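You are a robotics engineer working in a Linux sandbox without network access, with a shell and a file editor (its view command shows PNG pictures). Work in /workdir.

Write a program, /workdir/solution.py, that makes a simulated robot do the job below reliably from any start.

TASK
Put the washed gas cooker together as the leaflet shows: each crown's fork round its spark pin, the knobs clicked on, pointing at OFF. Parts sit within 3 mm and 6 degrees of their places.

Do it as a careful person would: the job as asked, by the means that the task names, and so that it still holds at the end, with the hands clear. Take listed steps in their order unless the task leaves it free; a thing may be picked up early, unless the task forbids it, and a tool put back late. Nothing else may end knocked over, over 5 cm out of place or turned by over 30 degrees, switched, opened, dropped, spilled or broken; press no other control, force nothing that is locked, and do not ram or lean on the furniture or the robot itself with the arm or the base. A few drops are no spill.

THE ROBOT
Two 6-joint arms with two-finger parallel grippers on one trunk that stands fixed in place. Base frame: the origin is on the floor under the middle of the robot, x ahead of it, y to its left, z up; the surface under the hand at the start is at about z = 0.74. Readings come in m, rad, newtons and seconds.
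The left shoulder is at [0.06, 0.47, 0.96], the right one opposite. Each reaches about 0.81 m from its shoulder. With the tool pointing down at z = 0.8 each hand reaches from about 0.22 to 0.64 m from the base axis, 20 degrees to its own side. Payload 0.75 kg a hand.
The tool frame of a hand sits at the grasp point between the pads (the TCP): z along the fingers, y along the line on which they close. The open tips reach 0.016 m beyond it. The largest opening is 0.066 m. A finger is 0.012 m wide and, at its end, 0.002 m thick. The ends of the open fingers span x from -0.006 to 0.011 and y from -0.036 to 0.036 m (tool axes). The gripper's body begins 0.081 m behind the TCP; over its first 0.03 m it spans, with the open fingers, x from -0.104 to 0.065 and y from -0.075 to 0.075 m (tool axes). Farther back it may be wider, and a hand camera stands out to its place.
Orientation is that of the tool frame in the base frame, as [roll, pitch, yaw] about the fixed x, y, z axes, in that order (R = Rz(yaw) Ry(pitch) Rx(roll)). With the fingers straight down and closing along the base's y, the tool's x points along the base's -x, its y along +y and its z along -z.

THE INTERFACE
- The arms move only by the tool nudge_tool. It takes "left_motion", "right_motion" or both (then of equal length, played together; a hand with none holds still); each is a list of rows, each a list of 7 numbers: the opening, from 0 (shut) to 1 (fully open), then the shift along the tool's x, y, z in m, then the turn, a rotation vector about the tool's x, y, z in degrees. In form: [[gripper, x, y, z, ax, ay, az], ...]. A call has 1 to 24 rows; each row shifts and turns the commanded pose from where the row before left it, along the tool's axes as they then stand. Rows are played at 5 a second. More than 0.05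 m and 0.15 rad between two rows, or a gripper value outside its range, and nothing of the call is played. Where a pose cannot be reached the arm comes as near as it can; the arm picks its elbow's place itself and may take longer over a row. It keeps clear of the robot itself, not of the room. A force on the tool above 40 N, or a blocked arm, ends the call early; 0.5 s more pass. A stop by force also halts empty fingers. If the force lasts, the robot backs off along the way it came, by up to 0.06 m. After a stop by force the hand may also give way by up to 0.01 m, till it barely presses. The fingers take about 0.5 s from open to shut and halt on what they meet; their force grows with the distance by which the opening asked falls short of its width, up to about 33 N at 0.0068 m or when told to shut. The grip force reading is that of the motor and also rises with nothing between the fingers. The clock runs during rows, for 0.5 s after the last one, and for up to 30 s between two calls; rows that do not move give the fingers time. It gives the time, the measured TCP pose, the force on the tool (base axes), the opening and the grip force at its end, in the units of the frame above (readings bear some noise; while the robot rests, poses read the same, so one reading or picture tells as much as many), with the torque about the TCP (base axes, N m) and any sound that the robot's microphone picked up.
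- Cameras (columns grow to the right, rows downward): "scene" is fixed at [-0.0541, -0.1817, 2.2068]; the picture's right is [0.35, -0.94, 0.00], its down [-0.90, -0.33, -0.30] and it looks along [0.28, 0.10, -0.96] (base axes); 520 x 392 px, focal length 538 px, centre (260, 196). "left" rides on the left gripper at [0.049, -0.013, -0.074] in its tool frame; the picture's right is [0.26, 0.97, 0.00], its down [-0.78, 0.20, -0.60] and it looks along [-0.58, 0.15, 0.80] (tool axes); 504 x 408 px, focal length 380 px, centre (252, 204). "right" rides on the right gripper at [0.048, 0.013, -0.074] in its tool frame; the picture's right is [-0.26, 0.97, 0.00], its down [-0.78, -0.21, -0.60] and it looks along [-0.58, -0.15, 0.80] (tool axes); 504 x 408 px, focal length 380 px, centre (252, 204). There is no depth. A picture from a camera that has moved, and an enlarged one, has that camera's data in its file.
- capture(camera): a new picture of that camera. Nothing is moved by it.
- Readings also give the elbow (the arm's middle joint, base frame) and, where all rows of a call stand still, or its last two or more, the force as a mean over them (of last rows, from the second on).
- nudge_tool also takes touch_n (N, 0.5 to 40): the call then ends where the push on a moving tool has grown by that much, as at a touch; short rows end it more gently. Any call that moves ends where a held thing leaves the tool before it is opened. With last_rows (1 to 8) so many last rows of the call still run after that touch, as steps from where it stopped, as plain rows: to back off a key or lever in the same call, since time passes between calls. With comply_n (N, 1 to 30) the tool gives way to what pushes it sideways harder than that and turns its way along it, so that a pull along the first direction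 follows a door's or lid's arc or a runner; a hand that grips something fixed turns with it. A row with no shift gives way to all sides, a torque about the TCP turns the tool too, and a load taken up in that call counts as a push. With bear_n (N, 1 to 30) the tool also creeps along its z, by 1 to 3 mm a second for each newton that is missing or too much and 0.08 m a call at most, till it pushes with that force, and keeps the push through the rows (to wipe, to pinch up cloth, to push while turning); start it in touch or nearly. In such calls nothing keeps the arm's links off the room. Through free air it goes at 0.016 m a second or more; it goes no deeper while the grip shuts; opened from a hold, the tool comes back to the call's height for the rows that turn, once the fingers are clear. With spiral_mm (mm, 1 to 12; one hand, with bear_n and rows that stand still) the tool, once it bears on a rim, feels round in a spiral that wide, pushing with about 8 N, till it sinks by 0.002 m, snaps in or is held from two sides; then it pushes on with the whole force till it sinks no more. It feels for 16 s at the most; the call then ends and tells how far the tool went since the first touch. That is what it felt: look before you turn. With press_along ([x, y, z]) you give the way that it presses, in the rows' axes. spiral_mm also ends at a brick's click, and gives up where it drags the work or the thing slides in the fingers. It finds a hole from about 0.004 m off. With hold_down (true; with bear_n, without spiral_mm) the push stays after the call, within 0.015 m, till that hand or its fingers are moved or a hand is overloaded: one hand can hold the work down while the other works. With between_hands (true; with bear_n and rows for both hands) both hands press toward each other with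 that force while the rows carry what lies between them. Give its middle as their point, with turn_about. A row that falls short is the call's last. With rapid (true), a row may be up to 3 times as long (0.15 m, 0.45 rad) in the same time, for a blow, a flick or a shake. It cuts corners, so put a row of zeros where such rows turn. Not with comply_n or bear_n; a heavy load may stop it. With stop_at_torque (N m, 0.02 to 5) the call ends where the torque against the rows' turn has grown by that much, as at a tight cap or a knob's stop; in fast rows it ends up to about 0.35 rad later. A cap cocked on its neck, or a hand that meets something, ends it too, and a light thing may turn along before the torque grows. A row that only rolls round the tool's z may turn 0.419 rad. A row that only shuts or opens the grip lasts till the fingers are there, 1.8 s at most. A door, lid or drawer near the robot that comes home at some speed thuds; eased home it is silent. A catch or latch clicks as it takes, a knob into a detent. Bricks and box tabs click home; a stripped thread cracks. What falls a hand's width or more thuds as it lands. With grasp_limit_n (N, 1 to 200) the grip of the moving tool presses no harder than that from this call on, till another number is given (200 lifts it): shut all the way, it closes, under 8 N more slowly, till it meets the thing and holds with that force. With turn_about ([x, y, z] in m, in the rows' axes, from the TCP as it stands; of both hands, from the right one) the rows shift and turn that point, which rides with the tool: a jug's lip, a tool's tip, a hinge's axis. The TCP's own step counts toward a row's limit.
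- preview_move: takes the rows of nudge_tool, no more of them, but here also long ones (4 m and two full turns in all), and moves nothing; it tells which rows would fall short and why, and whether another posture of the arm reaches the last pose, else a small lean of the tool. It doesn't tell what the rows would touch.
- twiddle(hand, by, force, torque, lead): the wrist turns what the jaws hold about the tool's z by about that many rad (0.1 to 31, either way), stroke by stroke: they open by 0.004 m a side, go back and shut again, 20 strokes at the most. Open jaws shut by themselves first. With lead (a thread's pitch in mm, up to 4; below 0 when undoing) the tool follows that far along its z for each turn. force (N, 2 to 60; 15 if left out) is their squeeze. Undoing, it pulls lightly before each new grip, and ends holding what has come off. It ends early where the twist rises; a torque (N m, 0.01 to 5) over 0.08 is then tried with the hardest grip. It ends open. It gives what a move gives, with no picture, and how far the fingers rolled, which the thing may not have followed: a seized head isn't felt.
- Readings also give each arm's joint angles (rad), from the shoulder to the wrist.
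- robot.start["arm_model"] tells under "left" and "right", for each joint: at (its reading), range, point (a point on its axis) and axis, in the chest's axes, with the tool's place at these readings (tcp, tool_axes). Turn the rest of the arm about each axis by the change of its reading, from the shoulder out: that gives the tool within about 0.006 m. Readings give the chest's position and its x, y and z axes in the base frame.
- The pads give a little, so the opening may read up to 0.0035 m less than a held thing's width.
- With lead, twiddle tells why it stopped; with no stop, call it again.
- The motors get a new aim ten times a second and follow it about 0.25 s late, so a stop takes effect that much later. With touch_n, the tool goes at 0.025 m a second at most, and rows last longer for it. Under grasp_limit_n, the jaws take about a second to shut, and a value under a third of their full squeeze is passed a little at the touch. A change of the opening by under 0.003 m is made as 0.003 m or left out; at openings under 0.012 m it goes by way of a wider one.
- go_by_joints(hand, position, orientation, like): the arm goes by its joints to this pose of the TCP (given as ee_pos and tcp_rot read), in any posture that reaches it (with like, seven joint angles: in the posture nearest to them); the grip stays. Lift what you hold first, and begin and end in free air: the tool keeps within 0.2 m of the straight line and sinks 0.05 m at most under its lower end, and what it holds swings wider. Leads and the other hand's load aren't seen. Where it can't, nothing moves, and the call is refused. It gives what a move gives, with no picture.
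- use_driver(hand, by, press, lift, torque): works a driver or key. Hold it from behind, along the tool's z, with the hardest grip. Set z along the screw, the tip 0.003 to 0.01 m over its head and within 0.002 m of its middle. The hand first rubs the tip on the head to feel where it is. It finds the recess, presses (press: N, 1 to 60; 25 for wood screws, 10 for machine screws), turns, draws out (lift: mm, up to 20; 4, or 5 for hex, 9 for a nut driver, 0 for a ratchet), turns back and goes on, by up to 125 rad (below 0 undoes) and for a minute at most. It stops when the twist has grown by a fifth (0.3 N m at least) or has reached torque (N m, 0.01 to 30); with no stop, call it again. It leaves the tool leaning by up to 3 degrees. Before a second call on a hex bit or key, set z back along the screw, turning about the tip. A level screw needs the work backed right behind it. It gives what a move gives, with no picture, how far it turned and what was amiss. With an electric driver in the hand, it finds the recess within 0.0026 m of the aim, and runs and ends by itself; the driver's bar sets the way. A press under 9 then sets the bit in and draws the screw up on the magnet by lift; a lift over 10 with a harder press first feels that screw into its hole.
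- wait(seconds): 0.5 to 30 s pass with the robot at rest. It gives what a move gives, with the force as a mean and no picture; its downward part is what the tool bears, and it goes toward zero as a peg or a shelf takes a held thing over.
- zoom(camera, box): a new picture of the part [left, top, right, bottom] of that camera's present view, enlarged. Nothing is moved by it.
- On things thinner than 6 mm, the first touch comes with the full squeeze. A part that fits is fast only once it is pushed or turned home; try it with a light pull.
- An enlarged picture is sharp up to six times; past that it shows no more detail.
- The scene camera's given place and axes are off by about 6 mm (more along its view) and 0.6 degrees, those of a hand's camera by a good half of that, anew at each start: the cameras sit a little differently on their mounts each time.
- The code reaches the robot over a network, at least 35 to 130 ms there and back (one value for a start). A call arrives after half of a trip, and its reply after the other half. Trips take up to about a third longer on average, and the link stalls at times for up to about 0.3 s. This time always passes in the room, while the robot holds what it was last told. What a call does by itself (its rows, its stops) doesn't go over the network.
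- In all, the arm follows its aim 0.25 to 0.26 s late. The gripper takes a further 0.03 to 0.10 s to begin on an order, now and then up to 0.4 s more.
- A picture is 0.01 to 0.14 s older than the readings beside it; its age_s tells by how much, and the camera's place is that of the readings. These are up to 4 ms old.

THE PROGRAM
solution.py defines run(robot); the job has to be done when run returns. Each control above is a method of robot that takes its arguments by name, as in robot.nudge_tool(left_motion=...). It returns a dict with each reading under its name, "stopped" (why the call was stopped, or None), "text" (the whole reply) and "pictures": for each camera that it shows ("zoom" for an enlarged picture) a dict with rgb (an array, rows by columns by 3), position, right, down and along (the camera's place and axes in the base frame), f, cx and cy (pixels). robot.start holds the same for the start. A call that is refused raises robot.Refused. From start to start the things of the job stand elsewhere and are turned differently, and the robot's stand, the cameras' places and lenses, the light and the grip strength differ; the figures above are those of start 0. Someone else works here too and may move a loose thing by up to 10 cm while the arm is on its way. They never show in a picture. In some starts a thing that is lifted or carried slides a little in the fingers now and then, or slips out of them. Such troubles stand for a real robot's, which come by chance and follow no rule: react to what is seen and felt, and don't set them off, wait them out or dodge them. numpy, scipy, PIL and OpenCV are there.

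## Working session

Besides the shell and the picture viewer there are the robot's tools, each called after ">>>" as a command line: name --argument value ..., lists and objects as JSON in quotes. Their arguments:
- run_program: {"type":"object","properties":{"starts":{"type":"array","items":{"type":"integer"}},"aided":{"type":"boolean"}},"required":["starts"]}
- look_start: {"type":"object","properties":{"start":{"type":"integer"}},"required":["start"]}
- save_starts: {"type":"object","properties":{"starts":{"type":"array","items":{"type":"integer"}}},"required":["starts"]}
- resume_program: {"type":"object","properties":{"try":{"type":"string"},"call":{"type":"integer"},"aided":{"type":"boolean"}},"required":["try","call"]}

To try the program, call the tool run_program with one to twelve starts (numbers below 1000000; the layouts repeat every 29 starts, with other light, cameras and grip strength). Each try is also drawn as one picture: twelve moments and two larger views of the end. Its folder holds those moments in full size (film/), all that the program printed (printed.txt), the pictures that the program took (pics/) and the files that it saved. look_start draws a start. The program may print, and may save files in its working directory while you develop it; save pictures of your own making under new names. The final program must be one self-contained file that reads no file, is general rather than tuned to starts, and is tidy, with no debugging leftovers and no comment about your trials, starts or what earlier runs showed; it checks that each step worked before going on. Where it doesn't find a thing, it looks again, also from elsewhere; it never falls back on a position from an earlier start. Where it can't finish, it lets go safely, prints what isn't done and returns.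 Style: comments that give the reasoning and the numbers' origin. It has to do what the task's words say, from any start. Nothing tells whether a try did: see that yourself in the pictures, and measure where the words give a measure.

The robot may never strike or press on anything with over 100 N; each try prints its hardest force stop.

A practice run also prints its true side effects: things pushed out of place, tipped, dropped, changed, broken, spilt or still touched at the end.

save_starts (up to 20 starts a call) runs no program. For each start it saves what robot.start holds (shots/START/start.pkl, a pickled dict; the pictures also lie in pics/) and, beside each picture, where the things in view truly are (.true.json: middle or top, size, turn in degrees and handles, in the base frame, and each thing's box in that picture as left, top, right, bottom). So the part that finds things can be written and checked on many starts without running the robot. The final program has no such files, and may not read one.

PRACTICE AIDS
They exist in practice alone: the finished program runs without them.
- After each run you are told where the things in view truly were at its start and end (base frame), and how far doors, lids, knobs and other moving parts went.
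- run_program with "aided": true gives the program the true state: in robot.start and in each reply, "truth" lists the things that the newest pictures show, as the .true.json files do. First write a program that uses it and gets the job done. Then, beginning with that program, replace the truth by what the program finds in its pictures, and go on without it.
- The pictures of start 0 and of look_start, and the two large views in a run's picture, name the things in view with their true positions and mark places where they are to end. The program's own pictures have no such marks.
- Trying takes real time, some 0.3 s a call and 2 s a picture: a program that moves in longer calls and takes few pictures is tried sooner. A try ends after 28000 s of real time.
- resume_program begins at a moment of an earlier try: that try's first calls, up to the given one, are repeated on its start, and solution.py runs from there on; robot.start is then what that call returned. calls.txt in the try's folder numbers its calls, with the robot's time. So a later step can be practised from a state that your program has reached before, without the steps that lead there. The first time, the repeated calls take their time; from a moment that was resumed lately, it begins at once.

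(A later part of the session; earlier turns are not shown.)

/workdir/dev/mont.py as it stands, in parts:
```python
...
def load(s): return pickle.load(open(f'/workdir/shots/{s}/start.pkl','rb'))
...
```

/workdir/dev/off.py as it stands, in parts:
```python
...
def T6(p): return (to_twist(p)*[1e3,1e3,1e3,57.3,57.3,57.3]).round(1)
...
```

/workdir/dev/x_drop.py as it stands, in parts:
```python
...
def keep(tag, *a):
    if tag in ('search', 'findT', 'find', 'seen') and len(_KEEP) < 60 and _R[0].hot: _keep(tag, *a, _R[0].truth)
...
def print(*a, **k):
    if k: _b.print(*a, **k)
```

```bash
cd /workdir/dev; cat src/55_room.py src/50_survey.py
```

```text
# ---------------------------------------------------------------- room to move

class Room:
    """How high things stand over each spot. The hand comes from above, so that is all it needs.

    `relief` maps the height of what is no part of the job, and `bare` the distance to it."""

    def __init__(self, calibration, parts):
        self.calibration, self.parts, self.sizes = calibration, parts, [None] * 3
        self.relief = np.zeros(MAP.shape[:2])
        self.bare = np.zeros(MAP.shape[:2])

    @property
    def cooker(self):
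        return self.calibration.cooker

    @property
    def table(self):
        return self.cooker[2, 3] - COOKER_HEIGHT

    def seat(self, part):
        return self.cooker @ part.home

    def hide_parts(self, view, but=()):
        for part in self.parts:
            if part not in but and part.pose is not None:
                for hull in part.hulls:
                    view.hide(apply(part.pose, hull), 5)

    def on_cooker(self, places, margin=0.0):
        local = (places[..., :2] - self.cooker[:2, 3]) @ self.cooker[:2, :2]
        return ((local[..., 0] > COOKER_FRONT - margin) & (local[..., 0] < COOKER_BACK + margin)
                & (abs(local[..., 1]) < COOKER_SIDE + margin))

    def floor(self, places, margin=0.0):
        return self.table + COOKER_HEIGHT * self.on_cooker(places, margin)

    @staticmethod
    def read(image, places):
        cells = np.round((places[..., :2] - MAP[0, 0]) / CELL).astype(int)
        return image[tuple(np.moveaxis(np.clip(cells, 0, np.array(image.shape) - 1), -1, 0))]

    def posts(self, *without):
        """The cooker's fittings and the parts as upright cylinders: x, y, radius, top."""
        fittings = np.array([each for y in BURNERS for each in (
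            (0, y, DISH_FOOT, DISH_HEIGHT), (0, y, SOCKET["large"], SOCKET_HEIGHT),
            (PIN_X["medium"], y, 7 * MM, PIN_HEIGHT), (STEM_X, y, STEM_RADIUS, STEM_HEIGHT))] + [INLET])
        fittings[:, [0, 1, 3]] = apply(self.cooker, fittings[:, [0, 1, 3]])
        return np.vstack([fittings] + [part.posts() for part in self.parts
                                       if part not in without and part.pose is not None])

    def headroom(self, points, margin, without=None):
        """By how much the lowest of the points (last axis but one) clears what stands within `margin` of it."""
        height = np.maximum(self.floor(points, margin), self.table + self.read(self.relief, points))
        height = np.maximum(height, DECK_TOP * (points[..., 0] < DECK_FRONT + margin))
        low, high = points[..., :2].reshape(-1, 2).min(0), points[..., :2].reshape(-1, 2).max(0)
        for x, y, radius, top in self.posts(without):
            if np.all(low - radius - margin < (x, y)) and np.all((x, y) < high + radius + margin):
                near = np.hypot(points[..., 0] - x, points[..., 1] - y) < radius + margin
                height = np.maximum(height, top * near)
        return (points[..., 2] - height).min(-1)

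    def is_free(self, places, part, gap, without=None):
        """Whether a part could stand flat at these places, `gap` from others, on the bare table or the cooker's top."""
        free = ~self.on_cooker(places, part.radius + 2 * gap) & (self.read(self.bare, places) > part.radius + gap)
        # What lies below the table's front edge may look like table. It surely reaches as far as the cooker does.
        free &= (places[..., :2] - self.cooker[:2, 3]) @ self.cooker[:2, 0] > COOKER_FRONT + part.radius + gap
        free |= self.on_cooker(places, -part.foot - 8 * MM)
        free &= places[..., 0] > DECK_FRONT + part.radius + 2 * gap
        for x, y, radius, _ in self.posts(part, without):
            free &= np.hypot(places[..., 0] - x, places[..., 1] - y) > radius + part.radius + gap
        return free

    def spots(self, part, shoulders, goal):
        """A few places to set a part down at, handy for the arms at these shoulders and else near the goal."""
        places = MAP[::2, ::2].reshape(-1, 2)
        # A gap of 14 mm lets an open finger in.
        spots = np.c_[places, self.floor(places)][self.is_free(places, part, 14 * MM)]
        # An upright hand works best at up to 0.5 m from its shoulder.
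        far = np.max([np.hypot(*(spots - shoulder)[:, :2].T) for shoulder in shoulders], 0).clip(0.5)
        chosen = []
        for spot in spots[np.argsort(far + 0.1 * np.linalg.norm(spots - goal, axis=1))]:
            if all(norm(spot - other) > 50 * MM for other in chosen):
                chosen.append(spot)
                if len(chosen) == 6:
                    break
        return chosen


# ---------------------------------------------------------------- choosing grasps

HEADINGS = np.arange(72) * 5 * DEG
LEANS = np.r_[np.arange(0, 25, 5), np.arange(25, 51, 2.5)] * DEG
# Costs are in units of a lean of 30 degrees, and grow with its square.
# Setting a part down and taking it anew is worth as much as a lean of 45 degrees.
RELAY_COST = 2.25
# What it costs to pass closer than this to something; the hand strays by a few millimetres.
# Brushing past is the last resort: the rounded edges guide the soft arm by.
BRUSHING_COST = 20.0
MARGINS = ((12 * MM, 1.0), (8 * MM, 2.0), (5 * MM, 4.0), (2 * MM, BRUSHING_COST), (-1.5 * MM, np.inf))
# `grasp` is the hand's pose in the part's frame, and `target` the pose to which the part goes.
# For a rake, `draw` holds the ring's stroke and the shift that it gives to what lies in it.
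Move = collections.namedtuple("Move", "cost arm part grip grasp target draw", defaults=[None])


def spun(table, yaw):
    """A table over headings in the room, read by headings about a part that has this yaw."""
    return np.roll(table, -int(round(yaw / HEADINGS[1])), 0)


class Hold:
    """One arm with one grip on one part. Its tables run over all headings and leans."""

    def __init__(self, room, arm, part, grip):
        self.room, self.arm, self.part, self.grip = room, arm, part, grip
        self.grasps = np.array([[grip.pose(heading, lean) for lean in LEANS] for heading in HEADINGS])
        axes, places = self.grasps[..., :3, :3].swapaxes(-1, -2), self.grasps[..., None, :3, 3]
        self.points, shut = (arm.hull(opening) @ axes + places for opening in (grip.opening, grip.width))
        # All but the fingers' ends keeps a margin below it too; heights are surer than places.
        self.sag = 0.6 * np.outer(arm.hull(grip.opening)[:, 2] < -10 * MM, UP)
        self.own = np.where(part.in_the_way(self.points) | part.in_the_way(shut), np.inf, grip.cost)
        if grip.headings:
            self.own[~np.isin(np.round(HEADINGS / DEG), grip.headings)] = np.inf

    def costs(self, place, seated=False):
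        """How awkward it is to take or leave the part at a place."""
        costs = np.full(self.own.shape, np.inf)
        poses = level(place) @ self.grasps
        near = self.arm.stretch(poses) < STRETCH
        if near.any() and not (seated and self.grip.makeshift):
            # On a seat, the fingertips are meant to come close to the burner's own fittings.
            minded = self.points[0, 0, :, 2] > (30 * MM if seated else 0)
            points, sag = (self.points[near] + place)[:, minded], self.sag[minded]
            costs[near] = sum(np.where(self.room.headroom(points - margin * sag, margin, self.part) > 0, 0, cost)
                              for margin, cost in MARGINS)
            for h, l in np.argwhere(np.isfinite(costs)):
                costs[h, l] += self.arm.strain(poses[h, l]) + (LEANS[l] / (30 * DEG)) ** 2
        # Trouble would merely repeat itself in the same pose, so the hand is turned by some 25 degrees.
        for pose in self.part.shunned:
            if norm(pose[:3, 3] - place) < 0.12:
                costs += np.exp(((poses[..., :3, :3] * pose[:3, :3]).sum((2, 3)) - 3) / (25 * DEG) ** 2)
        if seated:
            # Within 2 cm of full stretch the hand moves in jerks, too coarse for a seat.
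            costs += (LEANS / self.part.easy_lean) ** 4 + ((self.arm.stretch(poses) - 0.56).clip(0) / 0.01) ** 2
        return costs

    def least(self, place, yaw):
        """The cost of the cheapest grasp, were the part to lie so."""
        return (spun(self.costs(place), yaw) + self.own).min()

    def best(self, here, yaw, there, place, yaws):
        """The cheapest move between two tables, over the yaws at which it may end. The part
        is carried level, so the lean stays the same and the heading turns with it."""
        taken = spun(here, yaw) + self.own
        totals = np.array([taken + spun(there, each) for each in yaws])
        k, h, l = np.unravel_index(totals.argmin(), totals.shape)
        return Move(totals[k, h, l], self.arm, self.part, self.grip, self.grasps[h, l], level(place, yaws[k]))


def plan(room, arms, part):
    """The next move for a part, and whether it ends on the seat or only at a spot on the way."""
    holds = [Hold(room, arm, part, grip) for arm in arms for grip in part.grips]
    seat, yaw = room.seat(part)[:3, 3], yaw_of(part.pose)
    seat_yaws = yaw_of(room.cooker) + np.arange(0, 2 * np.pi - 1e-6, part.period or HEADINGS[1])
    # Its height is the least sure of its measures, and it cannot be lower than what it stands on.
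    place = np.r_[part.pose[:2, 3], max(part.pose[2, 3], room.floor(part.pose[:3, 3]))]
    taking = [hold.costs(place) for hold in holds]
    seating = [hold.costs(seat, seated=True) for hold in holds]

    def cheapest(starts, start_yaw, ends, place, yaws):
        return min((hold.best(here, start_yaw, there, place, yaws) for hold, here, there in zip(holds, starts, ends)),
                   key=lambda move: move.cost)

    def handiest(tables):
        return holds[int(np.argmin([table.min() for table in tables]))].arm.shoulder

    best = direct = cheapest(taking, yaw, seating, seat, seat_yaws)
    if direct.cost > min((spun(here, yaw) + hold.own).min() for hold, here in zip(holds, taking)) + RELAY_COST:
        for spot in room.spots(part, (handiest(taking), handiest(seating)), seat):
            there = [hold.costs(spot) for hold in holds]
            for turn in HEADINGS[::2] if part.period else [0.0]:
                first = cheapest(taking, yaw, there, spot, [turn] if part.period else HEADINGS)
                second = cheapest(there, turn, seating, seat, seat_yaws)
                cost = first.cost + RELAY_COST + second.cost + norm(spot - seat)
                if cost < best.cost:
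                    best = first._replace(cost=cost)
    for moves in (shoves_for, rakes_for):
        if best.cost > BRUSHING_COST:
            best = min([best, *moves(room, holds, part, place)], key=lambda move: move.cost)
    if not np.isfinite(best.cost):
        raise Trouble("no grasp reaches it")
    return best, best is direct


def shoves_for(room, holds, part, place):
    """Close behind the cooker and far from both shoulders, there may be room for shut fingers
    only. These are the moves by which they shove the part to where one of the holds can take it."""
    yaw = yaw_of(part.pose)
    for arm, grip in itertools.product(dict.fromkeys(hold.arm for hold in holds), part.shoves):
        pusher = Hold(room, arm, part, grip)
        costs = spun(pusher.costs(place), yaw) + pusher.own
        for h, length in itertools.product(np.argsort(costs.min(1))[:2], (20 * MM, 30 * MM, 42 * MM)):
            away = rot_z(yaw + HEADINGS[h]) @ unit(np.array([grip.back, -grip.aside, 0]))
            way = place + np.outer((0.5, 1), away * length)
            is_clear = room.is_free(way, part, 2 * MM).all() and np.all(room.floor(way) == room.floor(place))
            if is_clear and np.isfinite(costs[h].min()):
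                cost = costs[h].min() + min(hold.least(way[1], yaw) for hold in holds)
                yield Move(cost, arm, part, grip, pusher.grasps[h, costs[h].argmin()], level(way[1], yaw))


def rakes_for(room, holds, part, place):
    """A pot support lengthens the hand's reach by 5 cm. These are the moves that put its ring
    round a part, with the place to which the ring then draws that part."""
    arm = min((hold.arm for hold in holds), key=lambda arm: norm(arm.shoulder - place))
    tools = [each for each in room.parts if isinstance(each, Support) and each.pose is not None and not each.seated]
    if isinstance(part, Support) or not tools:
        return
    tool = min(tools, key=lambda each: norm(arm.shoulder - each.pose[:3, 3]))
    hold = Hold(room, arm, tool, tool.grips[0])
    taking = hold.costs(tool.pose[:3, 3])
    for turn, length in itertools.product(np.arange(-80, 81, 20) * DEG, np.arange(30, 121, 30) * MM):
        inward = rot_z(turn) @ unit((arm.shoulder - place) * (1, 1, 0))
        # The ring comes down clear of the part by twice what the fixed camera may err.
        way = place + np.outer(np.linspace(-13 * MM, length, 6) + RING_BORE - part.radius, inward)
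        # Its radius is that of the prongs, which stand out by 4 mm.
        if room.is_free(way, tool, -2 * MM, part).all():
            move = hold.best(taking, yaw_of(tool.pose), hold.costs(way[0]) + hold.costs(way[-1]), way[0], HEADINGS)
            after = min(each.least(place + length * inward, yaw_of(part.pose)) for each in holds)
            say('   rakes', room.parts.index(tool), round(turn / DEG), length, f'{move.cost:.1f} {after:.1f}')  #DBG
            # The part may stray in the ring, so 10 cm more of drawing count as much as a lean of 30 degrees.
            yield move._replace(cost=move.cost + after + 10 * length, draw=(way[-1] - way[0], length * inward))


# ---------------------------------------------------------------- the fixed camera

# The table is at "about 0.74"; the cooker, once found, gives the exact height.
TABLE_GUESS = 0.74
# A map of all that the arms can reach.
CELL = 4 * MM
MAP = np.dstack(np.meshgrid(np.arange(0.05, 0.95, CELL), np.arange(-0.9, 0.9, CELL), indexing="ij"))


def disc(radius):
    steps = np.arange(-int(radius / CELL), int(radius / CELL) + 1) * CELL
    return (np.hypot(*np.meshgrid(steps, steps)) <= radius).astype(np.uint8)


def mean_over(image, outer, inner=0.0):
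    """The mean of a map over a disc or ring round each cell."""
    steps = np.arange(-int(outer / CELL) - 1, int(outer / CELL) + 2) * CELL
    r = np.hypot(*np.meshgrid(steps, steps))
    kernel = np.clip((outer - r) / CELL + 0.5, 0, 1) * (np.clip((r - inner) / CELL + 0.5, 0, 1) if inner else 1)
    return cv2.filter2D(image.astype(np.float32), -1, kernel / kernel.sum())


def fit_cooker(view, guesses):
    """The best fit of the cooker near some guesses; its stems and edges tell which side is its front."""
    found = max((view.fit(cooker_outline(["medium"] * 3), guess @ level(yaw=turn),
                          [5 * MM, 5 * MM, 0.2 * MM, 0.02 * DEG, 0.02 * DEG, 2 * DEG])
                 for guess in guesses for turn in (0, np.pi)), key=lambda fit: fit.hits)
    say('  cooker fit', found.hits, found.share, T6(found.pose))  #DBG
    # A quarter of an outline meets edges by chance alone.
    if found.share < 0.25:
        raise Trouble("the cooker was not found")
    return level(found.pose[:3, 3], yaw_of(found.pose))


def cooker_in(view):
    """Find the cooker anywhere in a view from well above, by its row of three dishes."""
    poses = np.tile(level((0, 0, TABLE_GUESS + COOKER_HEIGHT)), (MAP[..., 0].size, 1, 1))
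    poses[:, :2, 3] = MAP.reshape(-1, 2)
    rims = circle((0, 0, DISH_HEIGHT / 2), (DISH_FOOT + DISH_TOP) / 2, 48)
    blur = max(1.0, round(2.5 * MM * view.f / (view.camera[2, 3] - TABLE_GUESS)))
    dishes = view.match(lambda eye: rims, poses, blur).reshape(MAP.shape[:2])
    best, yaws = np.zeros_like(dishes), np.zeros_like(dishes)
    for yaw in np.arange(0, np.pi, DEG):
        step = rot_z(yaw)[:2, 1] * BURNERS[0] / CELL
        row = sum(np.roll(dishes, np.round(k * step).astype(int), (0, 1)) for k in (-1, 0, 1))
        best, yaws = np.maximum(best, row), np.where(row > best, yaw, yaws)
    # Pot supports pass for dishes, so the whole outline decides among the likeliest rows.
    peaks = (best * (best == cv2.dilate(best, disc(20 * MM)))).ravel()
    return fit_cooker(view, [poses[cell] @ level(yaw=yaws.flat[cell]) for cell in np.argsort(-peaks)[:8]])


class Scene:
    """The fixed camera. `error` takes its stated pose to the calibrated one."""

    def __init__(self, robot):
        self.robot, self.error, self.last, self.first = robot, frame(), None, None

    def look(self):
        self.last = View(self.robot.capture(camera="scene")["pictures"]["scene"])
        self.last.camera = self.error @ self.last.given
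        return self.last

    def zoom(self, pose, reach):
        """An enlarged picture of what lies within `reach` of a place."""
        middle = self.last.project(apply(inv(self.error @ self.last.given), pose[:3, 3]))
        half, size = reach * self.last.scale(pose), self.last.rgb.shape[1::-1]
        box = np.r_[np.maximum(middle - half, 0), np.minimum(middle + half, size)]
        view = View(self.robot.zoom(camera="scene", box=box.tolist())["pictures"]["zoom"])
        view.camera = self.error @ view.given
        return view

    def find_cooker(self):
        rough = cooker_in(self.look())
        return fit_cooker(self.zoom(rough, COOKER_SIDE + 20 * MM), [rough])

    def align(self, room):
        """Put the camera's pose right by the cooker; it is given to 1.5 cm and 0.6 degrees."""
        view, outline = self.zoom(room.cooker, COOKER_SIDE + 40 * MM), cooker_outline(room.sizes)
        guesses = grid(room.cooker, 30 * MM, MM)
        found = view.fit(outline, guesses[view.match(outline, guesses, 2.0).argmax()],
                         [5 * MM, 5 * MM, 15 * MM] + [0.6 * DEG] * 3)
        note('align', None, found, room.cooker, view, outline)  #DBG
        if found.share > 0.3:
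            self.error = room.cooker @ inv(found.pose) @ self.error

    def map(self, room):
        """Enter the bare table and what stands behind it in the room's maps. Returns places where parts may be."""
        view = self.look()
        self.first = self.first or view
        pixels = view.pixels(np.dstack([MAP, room.floor(MAP) + 10 * MM]))
        colours, seen = view.sample(view.rgb, pixels), view.sample(view.free, pixels) > 0
        view.hide(apply(room.cooker, COOKER_BOX), 1)
        cooker = seen & (view.sample(view.free, pixels) == 0)
        table = np.median(colours[room.on_cooker(MAP, 0.15) & seen & ~cooker], 0)
        # The cooker is compared with how it looked while bare.
        usual = np.where(cooker[..., None], view.sample(self.first.rgb, pixels), table)
        strange = np.maximum(strangeness(colours, usual), ~seen)
        # No part is wider than 7 cm but for the supports' thin rings.
        foreign = cv2.morphologyEx(np.uint8(strange > 0.5), cv2.MORPH_OPEN, disc(36 * MM)) & ~cooker
        room.bare = CELL * cv2.distanceTransform(1 - foreign, cv2.DIST_L2, 3)
        foreign = cv2.dilate(foreign, disc(12 * MM))
        # The leaflet leans back at 70 degrees; whatever else lies beyond the bare table is taken for the same.
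        behind = foreign * (MAP[..., 0] > room.cooker[0, 3] + 0.1)
        room.relief = np.minimum(np.tan(70 * DEG) * CELL * np.cumsum(behind, 0), 0.3)
        keep('map', strange, foreign, room.relief, ~cooker | room.on_cooker(MAP))  #DBG
        return [each for each in blobs(strange, ~cooker | room.on_cooker(MAP)) if not room.read(foreign, each[0])]


def strangeness(colours, usual):
    """0 where a colour is the usual one, or that in shadow; 1 where it is plainly another."""
    ratio = np.log((colours + 4.0) / (usual + 4.0))
    grey = ratio.mean(-1)
    hue = np.linalg.norm(ratio - grey[..., None], axis=-1)
    # A shadow keeps the hue, and over half of the brightness.
    return np.clip(np.maximum(hue / 0.15 - 0.6, abs(grey) / 0.4 - 1.2), 0, 1)


def blobs(strange, shown):
    """Cells of a map round which something of a part's size stands out, the plainest first."""
    def mean(outer, inner=0.0):
        return mean_over(strange * shown, outer, inner) / np.maximum(mean_over(shown, outer, inner), 0.4)

    # Knobs, crowns and caps are 16 to 30 mm in radius; a support's ring runs from 55 to 60 mm.
    discs = [mean(r) - mean(r + 14 * MM, r + 5 * MM) for r in np.arange(15, 31, 5) * MM]
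    rings = mean(61 * MM, 53 * MM) - mean(48 * MM, 38 * MM)
    found = []
    for score, is_ring in ((np.max(discs, 0), False), (rings, True)):
        peaks = (score == cv2.dilate(score, disc(28 * MM))) & (score > 0.2)
        found += [(score[tuple(cell)], MAP[tuple(cell)], is_ring) for cell in np.argwhere(peaks)]
    return [each[1:] for each in sorted(found, key=lambda each: -each[0])]


def likely_poses(view, part, room):
    """The three places in a view at which edges run most like the part's round outline."""
    pixels = np.argwhere(view.free[::3, ::3])[:, ::-1] * 3.0
    places = np.vstack([view.on_plane(pixels, height) for height in (room.table, room.cooker[2, 3])])
    # Beyond 45 cm a knob is under 30 pixels wide.
    near = np.linalg.norm(places - view.camera[:3, 3], axis=1) < 0.45
    # The leaflet's drawings would pass for parts.
    is_open = room.read(room.relief, places) < 40 * MM
    places = places[near & is_open & (abs(places[:, 2] - room.floor(places)) < MM)]
    poses = np.tile(np.eye(4), (len(places), 1, 1))
    poses[:, :3, 3] = places
    scores = view.match(solid_outline(part.solids[:part.round_solids]), poses, 2.0) if len(poses) else []
    for _ in range(3 * (len(poses) > 0)):
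        yield poses[scores.argmax()]
        scores[np.linalg.norm(places - places[scores.argmax()], axis=1) < 20 * MM] = -1
```

```bash
cd /workdir/dev; cat src/00_head.py src/20_vision.py; cat off.py; cat dbg.py; cat x_drop.py
```

```text
"""Put the washed gas cooker together: crowns, caps, pot supports, then knobs.

The fixed camera finds the cooker and the parts. Each hand's camera is then
calibrated against its own fingers and against the cooker, because the joint
readings are degrees off. Every part is measured before the grasp, in the hand
and on its seat by fitting a model of its edges to the picture. A part that one
arm cannot carry to its seat with a nearly upright hand is first set down where
that arm, or the other one, can take it well. One that no grasp reaches is
shoved clear with shut fingers, or drawn in with a pot support.

Whatever goes amiss raises Trouble: the hands are freed, the part is looked for
anew, and the next attempt is made from another side.

Lengths are in metres, angles in radians, poses are 4 x 4 matrices in the base
frame unless their name says otherwise.
"""
import collections
import contextlib
import itertools

import cv2
import numpy as np
from scipy.spatial.transform import Rotation

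MM = 0.001
DEG = np.pi / 180
UP = np.array([0.0, 0.0, 1.0])


class Trouble(Exception):
    """A step did not work out; the caller looks again and retries."""


# ---------------------------------------------------------------- poses

def rot_y(a):
    c, s = np.cos(a), np.sin(a)
    return np.array([[c, 0, s], [0, 1, 0], [-s, 0, c]])


def rot_z(a):
    c, s = np.cos(a), np.sin(a)
    return np.array([[c, -s, 0], [s, c, 0], [0, 0, 1]])


def frame(position=(0, 0, 0), axes=np.eye(3)):
    pose = np.eye(4)
    pose[:3, :3], pose[:3, 3] = axes, position
    return pose


def level(position=(0, 0, 0), yaw=0.0):
    return frame(position, rot_z(yaw))


def inv(pose):
    return frame(-pose[:3, :3].T @ pose[:3, 3], pose[:3, :3].T)


def apply(pose, points):
    return np.asarray(points) @ pose[:3, :3].T + pose[:3, 3]


def from_twist(twist):
    """Pose from six numbers: a shift and a rotation vector."""
    return frame(twist[:3], cv2.Rodrigues(np.array(twist[3:], float))[0])


def to_twist(pose):
    return np.r_[pose[:3, 3], Rotation.from_matrix(pose[:3, :3]).as_rotvec()]


def shifted(pose, shift):
    return frame(pose[:3, 3] + shift, pose[:3, :3])


def blend(a, b, share):
    return a @ from_twist(share * to_twist(inv(a) @ b))


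def paced(poses, step):
    """The same path, with poses put in so that none is more than `step` from the last."""
    counts = [int(norm((b - a)[:3, 3]) / step) + 1 for a, b in zip(poses, poses[1:])]
    return poses[:1] + [blend(a, b, (k + 1) / count)
                        for a, b, count in zip(poses, poses[1:], counts) for k in range(count)]


def spread_at(pose, deviations):
    """The covariance, in a thing's own frame, of errors in the frame in which it has this pose."""
    slopes = np.array([to_twist(inv(pose) @ from_twist(1e-5 * axis) @ pose) / 1e-5 for axis in np.eye(6)]).T
    return (slopes * deviations) @ (slopes * deviations).T


def yaw_of(pose):
    return np.arctan2(pose[1, 0] - pose[0, 1], pose[0, 0] + pose[1, 1])


def tilt_of(pose):
    return np.arccos(np.clip(pose[2, 2], -1, 1))


def wrap(angle, period=2 * np.pi):
    return (angle + period / 2) % period - period / 2


def norm(vector):
    return float(np.linalg.norm(vector))


def unit(vectors):
    return vectors / (np.linalg.norm(vectors, axis=-1, keepdims=True) + 1e-12)


def hand_axes(heading, lean):
    """Fingers down, then leant toward `heading`, the way the hand's camera looks.

    The fingers always close along a level line."""
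    return rot_z(heading) @ rot_y(-lean) @ np.diag([-1.0, 1.0, -1.0])


# ---------------------------------------------------------------- fitting edges

class View:
    """A picture with its camera. An outline is a function of the eye's place in a
    thing's own frame that gives points on the visible edges and their directions."""

    def __init__(self, picture):
        self.rgb, self.f = np.asarray(picture["rgb"]), picture["f"]
        self.centre = np.array([picture["cx"], picture["cy"]]) - 0.5
        axes = np.array([picture["right"], picture["down"], picture["along"]]).T
        self.given = frame(picture["position"], Rotation.from_matrix(axes).as_matrix())
        self.camera = self.given
        self.free = np.zeros(self.rgb.shape[:2], np.uint8)
        self.free[3:-3, 3:-3] = 1
        # The root evens out the contrast between black parts and bright steel.
        image = cv2.GaussianBlur(16 * np.sqrt(self.rgb.astype(np.float32) + 4), (0, 0), 0.8)
        self.gx = cv2.Sobel(image, cv2.CV_32F, 1, 0) / 8
        self.gy = cv2.Sobel(image, cv2.CV_32F, 0, 1) / 8
        self.fields = {}

    def project(self, points):
        """Pixels of points given in the camera's frame."""
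        return self.centre + self.f * points[..., :2] / np.maximum(points[..., 2:], 1e-3)

    def pixels(self, points):
        return self.project(apply(inv(self.camera), points))

    def on_plane(self, pixels, height):
        rays = np.c_[(np.atleast_2d(pixels) - self.centre) / self.f, np.ones(np.size(pixels) // 2)]
        rays = rays @ self.camera[:3, :3].T
        return self.camera[:3, 3] + rays * (height - self.camera[2, 3]) / rays[:, 2:]

    def sample(self, image, pixels):
        if not pixels.size:
            return np.zeros(pixels.shape[:2] + image.shape[2:])
        return cv2.remap(image, pixels.astype(np.float32), None, cv2.INTER_LINEAR)

    def is_free(self, pixels):
        return self.sample(self.free, pixels[None])[0] > 0

    def hide(self, points, margin=3):
        """Mask out the hull of these points (base frame) as standing in the way."""
        local = apply(inv(self.camera), points)
        pixels = self.project(local[local[:, 2] > 0.005])
        if len(pixels) > 2:
            hull = cv2.convexHull(np.clip(pixels, -5000, 5000).round().astype(np.int32))
            cv2.fillConvexPoly(self.free, hull, 0)
            cv2.polylines(self.free, [hull], True, 0, 2 * margin + 1)
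        self.fields = {}

    def scale(self, pose):
        """Pixels per metre at this place."""
        return self.f / norm(pose[:3, 3] - self.camera[:3, 3])

    def brightness(self, points):
        """The median grey value at those of the points that are in view."""
        pixels = self.pixels(points)
        values = self.sample(self.rgb, pixels[None])[0][self.is_free(pixels)]
        return float(np.median(values)) if len(values) else np.nan

    def _trace(self, local, directions):
        pixels = self.project(local)
        return pixels, unit(self.project(local + 1e-4 * directions) - pixels)

    def match(self, outline, poses, blur):
        """For each pose, how well edges in the picture run along the outline (about 0 to 1)."""
        if blur not in self.fields:
            # Doubled angles ignore which side of an edge is the bright one. Slopes under 2.5 are mostly grain.
            power = (self.gx ** 2 + self.gy ** 2).mean(2) + 2.5 ** 2
            doubled = np.dstack([(self.gy ** 2 - self.gx ** 2).mean(2), (-2 * self.gx * self.gy).mean(2)])
            self.fields[blur] = cv2.GaussianBlur(doubled * (self.free / power)[..., None], (0, 0), blur)
        poses = inv(self.camera) @ np.array(poses)
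        points, directions = outline(inv(poses[len(poses) // 2])[:3, 3])
        if not len(points):
            return np.zeros(len(poses))
        scores = []
        for batch in np.array_split(poses.astype(np.float32), len(poses) // 500 + 1):
            axes = batch[:, :3, :3].transpose(0, 2, 1)
            pixels, t = self._trace(points @ axes + batch[:, None, :3, 3], directions @ axes)
            got = self.sample(self.fields[blur], pixels)
            scores.append((got[..., 0] * (t[..., 0] ** 2 - t[..., 1] ** 2)
                           + got[..., 1] * 2 * t[..., 0] * t[..., 1]).mean(1))
        return np.concatenate(scores)

    def edges(self, pixels, along, reach):
        """The offset across `along` to the likeliest edge near each pixel, and its weight."""
        across = np.stack([along[:, 1], -along[:, 0]], 1)
        steps = np.arange(-reach - 1, reach + 1.01, 0.5)
        slope = 0
        for side in (-1.5, 0, 1.5):
            at = (pixels + side * along)[:, None] + steps[None, :, None] * across[:, None]
            slope = slope + (self.sample(self.gx, at) * across[:, 0, None, None]
                             + self.sample(self.gy, at) * across[:, 1, None, None]) / 3
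        slope = np.sqrt((slope ** 2).mean(2))
        # Each peak of the slope is an edge, placed by a parabola; at a slope of 3, just over the grain, it counts half.
        a, b, c = slope[:, :-2], slope[:, 1:-1], slope[:, 2:]
        weight = np.where((b > a) & (b >= c) & (b > 1), b * b / (b * b + 9), 0)
        offset = steps[1:-1] + 0.25 * np.clip((a - c) / np.minimum(a - 2 * b + c, -1e-6), -1, 1)
        best = np.arange(len(b)), (weight * np.exp(-0.5 * (offset / (0.6 * reach)) ** 2)).argmax(1)
        return across, offset[best], weight[best]

    def fit(self, outline, prior, spread, start=None, reaches=(6, 5, 4, 3, 3, 2, 2)):
        """Pull a pose onto the picture's edges.

        `spread` is the covariance of the pose about `prior` (or its six standard
        deviations) in the thing's own frame; `reaches` are the search widths in
        pixels, one for each round."""
        spread = np.diag(np.square(spread)) if np.ndim(spread) == 1 else spread
        stiffness = np.linalg.inv(spread)
        pose = prior if start is None else start
        for reach in reaches:
            seen = inv(self.camera) @ pose
            points, directions = outline(inv(seen)[:3, 3])
            local = apply(seen, points)
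            pixels, along = self._trace(local, directions @ seen[:3, :3].T)
            keep = self.is_free(pixels) & (local[:, 2] > 0.02)
            if keep.sum() < 8:
                return Fit(pose, np.zeros((6, 6)), 0.0, 0.0)
            points, local = points[keep], local[keep]
            across, offset, weight = self.edges(pixels[keep], along[keep], reach)
            pull = np.c_[across, -(across * local[:, :2]).sum(1) / local[:, 2]] * self.f / local[:, 2:]
            pull = pull @ seen[:3, :3]
            slopes = np.c_[pull, np.cross(points, pull)]
            away, step = to_twist(inv(prior) @ pose), np.zeros(6)
            # Reweighting lets go of the points that have caught on a shadow or on another thing.
            for _ in range(5):
                trust = weight / (1 + ((offset - slopes @ step) / (0.3 * reach)) ** 2)
                information = slopes.T @ (slopes * trust[:, None])
                step = np.linalg.solve(information + stiffness, slopes.T @ (trust * offset) - stiffness @ away)
            pose = pose @ from_twist(step)
        hits = (weight * (np.abs(offset - slopes @ step) < 1)).sum()
        return Fit(pose, information, hits, hits / len(weight))


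class Fit:
    """A fitted pose. `hits` counts the outline's points that lie within a pixel of
    an edge, weighted by contrast; `share` is their part of those in view."""

    def __init__(self, pose, information, hits, share):
        self.pose, self.information, self.hits, self.share = pose, information, hits, share
        # For telling models apart: up to 35 % of an outline meets edges by chance.
        self.merit = hits - 0.35 * hits / max(share, 1e-6)


def grid(pose, reach, step):
    """Poses shifted over a level square round `pose`."""
    steps = np.arange(-reach, reach + step / 2, step)
    poses = np.tile(pose, (len(steps) ** 2, 1, 1))
    poses[:, :2, 3] += np.array(list(itertools.product(steps, steps)))
    return poses


def ring(centre, radius, count):
    """Points of a level circle, their directions and their outward normals."""
    angles = (np.arange(count) + 0.5) * 2 * np.pi / count
    out = np.c_[np.cos(angles), np.sin(angles), np.zeros(count)]
    return np.asarray(centre) + radius * out, np.cross(UP, out), out


def circle(centre, radius, count, eye=None, facing=0.0, rise=0.0):
    """A level circle. With an eye, only where the wall at it faces the eye; the
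    wall's normal rises by `rise` for a cone, and a negative radius looks inward."""
    points, directions, out = ring(centre, abs(radius), count)
    if eye is None:
        return points, directions
    normals = unit(np.sign(radius) * out + rise * UP)
    keep = (normals * unit(eye - points)).sum(1) > facing
    return points[keep], directions[keep]


def line(a, b, count):
    a, b = np.array(a, float), np.array(b, float)
    return a + np.outer((np.arange(count) + 0.5) / count, b - a), np.tile(unit(b - a), (count, 1))


def rod(a, b, radius, count, eye):
    """The two sides of a round rod, as the eye sees them."""
    points, directions = line(a, b, count)
    toward = eye - a - directions[0] * ((eye - a) @ directions[0])
    sine = radius / norm(toward)
    side = np.cross(directions[0], unit(toward)) * np.sqrt(max(0, 1 - sine ** 2))
    return [(points + radius * (sine * unit(toward) + s * side), directions) for s in (1, -1)]


def joined(edges):
    return np.vstack([e[0] for e in edges]), np.vstack([e[1] for e in edges])


from util import *
import glob,time
exec(''.join(l for f in sorted(glob.glob('/workdir/dev/src/*.py')) for l in open(f) if not l.rstrip().endswith('#DBG')))
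class Fake:
    def __init__(s,start): s.start=start
def NOM(h): return frame([.0486,.0129*(1 if h=='right' else -1),-.0738],Rotation.from_euler('xyz',[-36.65,0,90+14.83*(1 if h=='right' else -1)],degrees=True).as_matrix())
def overlay(v,outline,pose,a=None,col=(0,0,255),k=1):
    if a is None: a=cv2.resize((255*(v.rgb[:,:,::-1]/255.)**.6).astype(np.uint8),None,fx=k,fy=k,interpolation=cv2.INTER_CUBIC)
    P,_=outline(apply(inv(pose),v.camera[:3,3])); uv=v.pixels(apply(pose,P))
    for u in np.round((uv[v.is_free(uv)]+.5)*k-.5).astype(int): a[u[1],u[0]]=col
    return a
def T6(p): return (to_twist(p)*[1e3,1e3,1e3,57.3,57.3,57.3]).round(1)
def mkview(d):
    g=d['given']; v=View(dict(rgb=d['rgb'],f=d['f'],cx=d['centre'][0]+.5,cy=d['centre'][1]+.5,right=g[:3,0],down=g[:3,1],along=g[:3,2],position=g[:3,3]))
    v.camera=d['camera']; v.free=np.unpackbits(d['free'])[:v.free.size].reshape(v.free.shape).copy(); v.reading=d['reading']; return v
def mk(n):
    w=n.split(); return {'crown':lambda:Crown(w[0]),'cap':lambda:Cap(w[0]),'knob':Knob,'support':Support}[w[-1]]()
def kept(run):
    K=pickle.load(open(sorted(glob.glob(f'/workdir/runs/{run}*'))[-1]+'/keep.pkl','rb'))
    return {a[0]:(tag,*a[1:]) for tag,a in K if isinstance(a[0],int)},K
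# ---- dev harness
import re as _re, pickle, time as _time, os as _os, traceback as _tb
np.set_printoptions(linewidth=250,suppress=True,precision=1)
_LOG=open('log.txt','w'); _KEEP=[]; _N=[0]; _R=[None]
def T6(p): return to_twist(p)*[1e3,1e3,1e3,57.3,57.3,57.3]
def say(*a):
    print(_re.sub(r"np.float64\((.*?)\)",r"\1"," ".join(str(round(x,2) if isinstance(x,float) else x) for x in a)),file=_LOG,flush=True)
def keep(tag,*a):
    _KEEP.append((tag,[dict(rgb=x.rgb,f=x.f,centre=x.centre,camera=x.camera,given=x.given,free=np.packbits(x.free),reading=getattr(x,'reading',None)) if isinstance(x,View) else x for x in a]))
def note(tag,part,found,prior,view,outline=None):
    _N[0]+=1; outline=outline or part.outline
    say(f'  [{_N[0]}/c{_R[0].n}] {tag} {part.name if part else ""} share {found.share:.2f} hits {found.hits:.0f}',T6(inv(prior)@found.pose))
    a=(255*(view.rgb[:,:,::-1]/255.)**.6).astype(np.uint8); a=np.ascontiguousarray(a); a[view.free==0]//=np.array([1,1,2],np.uint8)
    P,_=outline(apply(inv(found.pose),view.camera[:3,3])); uv=view.pixels(apply(found.pose,P))
    for u in np.round(uv[view.is_free(uv)]).astype(int): a[u[1],u[0]]=(0,0,255)
    cv2.putText(a,f'{_N[0]} {tag} {found.share:.2f}',(5,15),0,0.5,(0,0,255),1); cv2.imwrite(f'o{_N[0]:03d}.jpg',a,[1,93])
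    keep(tag,_N[0],part.name if part else None,found.pose,prior,view,_R[0].truth)
class Spy:
    def __init__(s,r): s.r=r; s.start=r.start; s.Refused=r.Refused; s.n=0; s.truth=None; _R[0]=s
    def __getattr__(s,name):
        def f(**k):
            s.n+=1; o=getattr(s.r,name)(**k); s.truth=o.get('truth',s.truth)
            if o.get('stopped'): say('   STOP',s.n,o['stopped'],o.get('time'))
            if 'out of reach' in o.get('text',''): say('   REACH',s.n,[l for l in o['text'].split('\n') if 'out of reach' in l][0][:200])
            if o.get('heard'): say('   HEARD',s.n,repr(o.get('heard')))
            return o
        return f
_run=run
def run(robot):
    t=_time.time()
    try: _run(Spy(robot))
    except Exception:
        say(_tb.format_exc()); print(_tb.format_exc()[-600:])
    say('calls',_R[0].n,'real',round(_time.time()-t))
    pickle.dump(_KEEP,open('keep.pkl','wb'))
# ---- stress test: let go of parts somewhere on their way
TROUBLES_PER_PART = 4
_rng = None
_keep = keep
def keep(tag, *a):
    if tag in ('search', 'findT', 'find', 'seen') and len(_KEEP) < 60 and _R[0].hot: _keep(tag, *a, _R[0].truth)
Spy.hot = False
_follow, _travel, _search, _recover = Hand.follow, Hand.travel, Job.search, Job.recover
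class _Cut:
    def __init__(s, hand, cut): s.r, s.hand, s.cut = hand.robot, hand, cut
    def __getattr__(s, n): return getattr(s.r, n)
    def nudge_tool(s, **k):
        key = s.hand.side + '_motion'; rows = k[key]
        if s.cut >= len(rows) - 1:
            s.cut = max(0, s.cut - len(rows)); return s.r.nudge_tool(**k)
        rows = [[min(1., (s.hand.width + 12 * MM) / FULL_OPENING) if i >= s.cut else r[0], *r[1:]] for i, r in enumerate(rows)][:s.cut + 2]
        s.hand.robot = s.r; s.hand.grip = rows[-1][0]
        s.hand._take(s.r.nudge_tool(**{key: rows})); s.hand.settle(); s.hand.set_grip(0)
        p = s.hand.part; p.fell = (s.hand.pose @ s.hand.held)[:3, 3]; _R[0].hot = True
        raise Trouble('dropped')
def follow(self, poses):
    if getattr(self, 'doom', 0):
        self.doom = 0; r = self.robot; self.robot = _Cut(self, int(_rng.integers(1, max(2, len(poses) - 3))))
        try: return _follow(self, poses)
        finally: self.robot = r
    _follow(self, poses)
def travel(self, goal):
    global _rng
    _rng = _rng or np.random.default_rng(int(abs(self.room.cooker[0, 3]) * 1e7) % 100000)
    if self.part and not getattr(self.part, 'dropped', 0) and norm((goal - self.pose)[:2, 3]) > 0.08 and _rng.random() < 0.6:
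        self.part.dropped = self.doom = 1
    _travel(self, goal)
def recover(self, part):
    _recover(self, part)
    if getattr(part, 'fell', None) is not None:
        c = [x for x in _R[0].truth if all(w in x['name'] for w in part.name.split())]
        others = [p.pose[:2, 3] for p in self.parts if p is not part and p.name == part.name and p.pose is not None]
        c = [x for x in c if not any(norm(o - x['centre'][:2]) < .012 for o in others)]
        x = min(c, key=lambda x: norm(part.fell[:2] - x['centre'][:2])) if c else None
        say('DROP', part.name, 'at', (part.fell / MM).round(), '->', x and (x['centre'], x['tilt']))
        part.fell = None
        if not x or x['tilt'] > 60:
            part.troubles = 99
            if x: part.pose = level((*x['centre'][:2], self.room.floor(np.array(x['centre']))))
def search(self, part):
    global SEARCH_PLACES
    full = SEARCH_PLACES; last = part.last_seen[:2] if part.last_seen is not None else self.room.cooker[:2, 3]
    if part.last_seen is not None: SEARCH_PLACES = sorted(full, key=lambda p: norm(p - last))[:2]
    try: _search(self, part)
    finally: SEARCH_PLACES = full
Hand.travel, Hand.follow, Job.search, Job.recover = travel, follow, search, recover
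_step = Job.step
def step(self, parts):
    if len(parts) > 3: return True
    ok = _step(self, [p for p in parts if not isinstance(p, Cap) or self.parts[SIZES.index(p.size)].seated])
    _R[0].hot = False
    for p in parts:
        if not p.seated and p.troubles: say('FAILED', p.name)
    if not ok:
        for h in self.hands: h.empty()
    return True
Job.step = step
import builtins as _b
def print(*a, **k):
    if k: _b.print(*a, **k)
```

```bash
cd /workdir/dev; cat > t80.py <<'EOF'
from off import *
for run in sys.argv[1:]:
    K=pickle.load(open(sorted(glob.glob(f'/workdir/runs/{run}*'))[-1]+'/keep.pkl','rb'))
    print(run,len(K))
    for i,(tag,a) in enumerate(K):
        if tag=='search': 
            tr=a[-1]
            print(' ',i,tag,a[1],[(x['name'],x['centre'],x['tilt']) for x in (tr or []) if x.get('tilt',0)>5])
        else:
            tr=a[-1]
            print(' ',i,tag,a[0],a[1],T6(a[2]),[(x['name'],x['centre'],x['tilt']) for x in (tr or []) if x.get('tilt',0)>5])
EOF
head -3 util.py; python t80.py 043_start10 043_start15 | cut -c1-260 | awk 'length>0' | head -60; ls -d /workdir/runs/04[0-3]*
```

```text
import sys; sys.path.insert(0,'/workdir/dev')
import numpy as np, cv2, pickle, json
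np.set_printoptions(linewidth=200,suppress=True,precision=4)
043_start10 28
  0 search small crown [('small flame crown', [0.351, -0.087, 0.81], 33)]
  1 search small crown [('small flame crown', [0.351, -0.087, 0.81], 33)]
  2 search small crown [('small flame crown', [0.351, -0.087, 0.81], 33)]
  3 seen 21 small crown [354.2 -95.2 796.4  -0.   -0.  117.9] [('small flame crown', [0.351, -0.087, 0.81], 33)]
  4 find 22 medium crown [ 600.5   62.6  740.3   -0.     0.  -131.8] [('small flame crown', [0.351, -0.087, 0.81], 33)]
  5 seen 24 medium crown [ 591.1   67.6  738.6    0.1   -0.1 -161.8] [('small flame crown', [0.351, -0.087, 0.81], 33)]
  6 find 25 medium crown [ 588.6   66.7  740.     0.2   -0.3 -161.7] [('small flame crown', [0.351, -0.087, 0.81], 33)]
  7 find 27 medium crown [279.8 -91.6 796.1   0.1  -0.  151.3] [('small flame crown', [0.351, -0.087, 0.81], 33)]
  8 find 28 medium crown [281.  -94.9 797.4   0.1  -0.3 149.4] [('small flame crown', [0.351, -0.087, 0.81], 33)]
  9 find 36 large crown [ 583.  -168.1  736.7    0.2   -0.    26.6] [('small flame crown', [0.351, -0.087, 0.81], 33)]
  10 find 38 large crown [298.1  70.8 798.1   0.3  -0.2  40. ] [('small flame crown', [0.351, -0.087, 0.81], 33)]
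  11 find 39 large crown [298.5  74.5 797.5   0.2  -0.4  41.3] [('small flame crown', [0.351, -0.087, 0.81], 33)]
  12 find 47 small crown [354.3 -95.3 798.8   0.2  -0.8 113.8] [('small flame crown', [0.351, -0.087, 0.81], 33)]
  13 seen 65 large cap [342.   80.2 796.5  -0.   -0.    0. ] [('large flame cap', [0.344, 0.082, 0.807], 10), ('small flame crown', [0.351, -0.087, 0.81], 33)]
  14 seen 66 small crown [354.2 -95.2 796.3  -0.    0.  117.9] [('large flame cap', [0.344, 0.082, 0.807], 10), ('small flame crown', [0.351, -0.087, 0.81], 33)]
  15 findT 67 large cap [343.4  82.5 798.6   8.5  -7.3   0.1] [('large flame cap', [0.344, 0.082, 0.807], 10), ('small flame crown', [0.351, -0.087, 0.81], 33)]
  16 findT 68 large cap [343.4  83.2 798.2   7.4  -6.5  -0. ] [('large flame cap', [0.344, 0.082, 0.807], 10), ('small flame crown', [0.351, -0.087, 0.81], 33)]
  17 seen 90 pot support [426.3 -22.2 796.4  -0.    0.    2.5] [('small flame crown', [0.351, -0.087, 0.81], 33)]
  18 find 91 pot support [423.5 -24.6 801.8  -0.9   3.2   2.4] [('small flame crown', [0.351, -0.087, 0.81], 33)]
  19 find 99 pot support [ 306.3 -424.9  738.1    0.1   -0.3   45. ] []
  20 seen 115 knob [ 295.2 -146.1  796.6    0.     0.   -71.4] []
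  21 find 116 knob [ 296.1 -145.4  796.9    0.4   -0.6  -68.1] []
  22 find 118 knob [290.8   3.5 797.5  -0.4   0.3  -0.4] []
  23 find 119 knob [289.5   7.  796.6  -0.5  -0.1  -1.1] []
  24 find 127 knob [ 444.1 -444.2  737.1   -0.2   -0.2   96.6] []
  25 seen 129 knob [ 312.6 -279.1  796.6    0.     0.    24.6] []
  26 find 130 knob [ 313.1 -277.2  796.4   -0.7    0.1   23.7] []
  27 find 138 knob [ 555.1 -348.7  736.1   -0.4    0.2 -138.1] []
043_start15 35
  0 seen 19 small crown [308.1 -83.9 793.7  -0.   -0.  122.2] [('small flame crown', [0.308, -0.084, 0.809], 33)]
  1 find 20 small crown [307.2 -86.6 792.3   0.2  -0.1 115.3] [('small flame crown', [0.308, -0.084, 0.809], 33)]
  2 search small crown [('small flame crown', [0.3, -0.086, 0.809], 33)]
  3 seen 21 small crown [308.4 -79.2 765.3  -4.  -21.1 120.6] [('small flame crown', [0.3, -0.086, 0.809], 33)]
  4 find 22 small crown [303.8 -92.2 761.    0.2  -0.2 105.7] [('small flame crown', [0.3, -0.086, 0.809], 33)]
  5 seen 23 small crown [299.5 -86.  793.7  -0.   -0.  117.2] [('small flame crown', [0.3, -0.086, 0.809], 33)]
  6 find 24 medium crown [ 649.5   54.6  734.3   -0.4   -0.3 -143.1] [('small flame crown', [0.3, -0.086, 0.809], 33)]
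  7 seen 26 medium crown [ 644.    45.5  735.8    0.1   -0.  -153.5] [('small flame crown', [0.3, -0.086, 0.809], 33)]
  8 find 27 medium crown [ 638.4   46.1  734.9   -0.4   -0.  -153.2] [('small flame crown', [0.3, -0.086, 0.809], 33)]
  9 find 28 medium crown [ 638.6   46.2  734.2   -0.4    0.1 -152.9] [('small flame crown', [0.3, -0.086, 0.809], 33)]
  10 find 30 medium crown [ 270.5 -157.2  793.7    0.8    0.1  130.9] [('small flame crown', [0.3, -0.086, 0.809], 33)]
  11 find 31 medium crown [ 271.1 -160.9  794.5    0.4    0.1  130.9] [('small flame crown', [0.3, -0.086, 0.809], 33)]
  12 find 39 large crown [ 569.8 -185.5  734.5    0.2    0.3 -163. ] [('small flame crown', [0.3, -0.086, 0.809], 33)]
  13 find 41 large crown [ 272.1   20.4  791.4   -0.2    0.2 -105.3] [('small flame crown', [0.3, -0.086, 0.809], 33)]
  14 find 42 large crown [ 274.6   26.   795.2   -0.3   -0.1 -105.1] [('small flame crown', [0.3, -0.086, 0.809], 33)]
  15 find 50 small crown [299.3 -89.1 794.6   0.4   0.3 110.6] [('small flame crown', [0.3, -0.086, 0.809], 33)]
  16 find 51 small crown [299.3 -87.6 795.7  -0.5   0.3 109.8] [('small flame crown', [0.3, -0.086, 0.809], 33)]
  17 seen 69 large cap [504.8 -53.9 735.8  -0.   -0.   -0. ] []
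  18 find 70 large cap [499.5 -55.2 731.1   0.3   0.1  -0. ] []
  19 find 72 large cap [319.5  35.7 789.8  -0.1   0.3  60.3] []
  20 findT 73 large cap [322.1  40.5 792.9   4.    3.3  60.3] []
  21 search pot support []
  22 seen 99 pot support [383.  144.9 799.1  -3.8  -0.1  -1. ] []
  23 findT 100 pot support [383.4 144.5 799.8  -4.3  -0.2  -1.7] []
  24 find 108 pot support [573.8 350.6 735.7  -0.4   0.3  32.4] []
  25 seen 124 knob [ 290.1 -113.8  793.8   -0.1   -0.     8.7] []
  26 find 125 knob [ 291.7 -115.9  793.7   -0.3    0.1    8.1] []
  27 find 127 knob [280.2   4.  793.   -0.1   0.2 -99.2] []
  28 find 128 knob [ 281.3    9.3  796.1   -0.2    0.5 -100.9] []
  29 find 136 knob [ 595.4 -353.2  737.    -0.1   -0.9  158.3] []
/workdir/runs/040_start75
/workdir/runs/040_start81
/workdir/runs/040_start82
/workdir/runs/040_start83
/workdir/runs/040_start84
/workdir/runs/040_start85
/workdir/runs/040_start87
/workdir/runs/040_start88
/workdir/runs/040_start89
/workdir/runs/040_start90
/workdir/runs/040_start91
/workdir/runs/040_start92
/workdir/runs/041_start1
/workdir/runs/041_start10
/workdir/runs/041_start11
/workdir/runs/041_start12
/workdir/runs/041_start15
/workdir/runs/041_start16
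/workdir/runs/041_start2
/workdir/runs/041_start3
/workdir/runs/041_start4
/workdir/runs/041_start6
/workdir/runs/041_start8
/workdir/runs/041_start9
/workdir/runs/042_start10
/workdir/runs/042_start11
/workdir/runs/042_start12
/workdir/runs/042_start15
/workdir/runs/042_start16
/workdir/runs/042_start2
/workdir/runs/043_start10
/workdir/runs/043_start11
/workdir/runs/043_start12
/workdir/runs/043_start15
/workdir/runs/043_start16
/workdir/runs/043_start2
```

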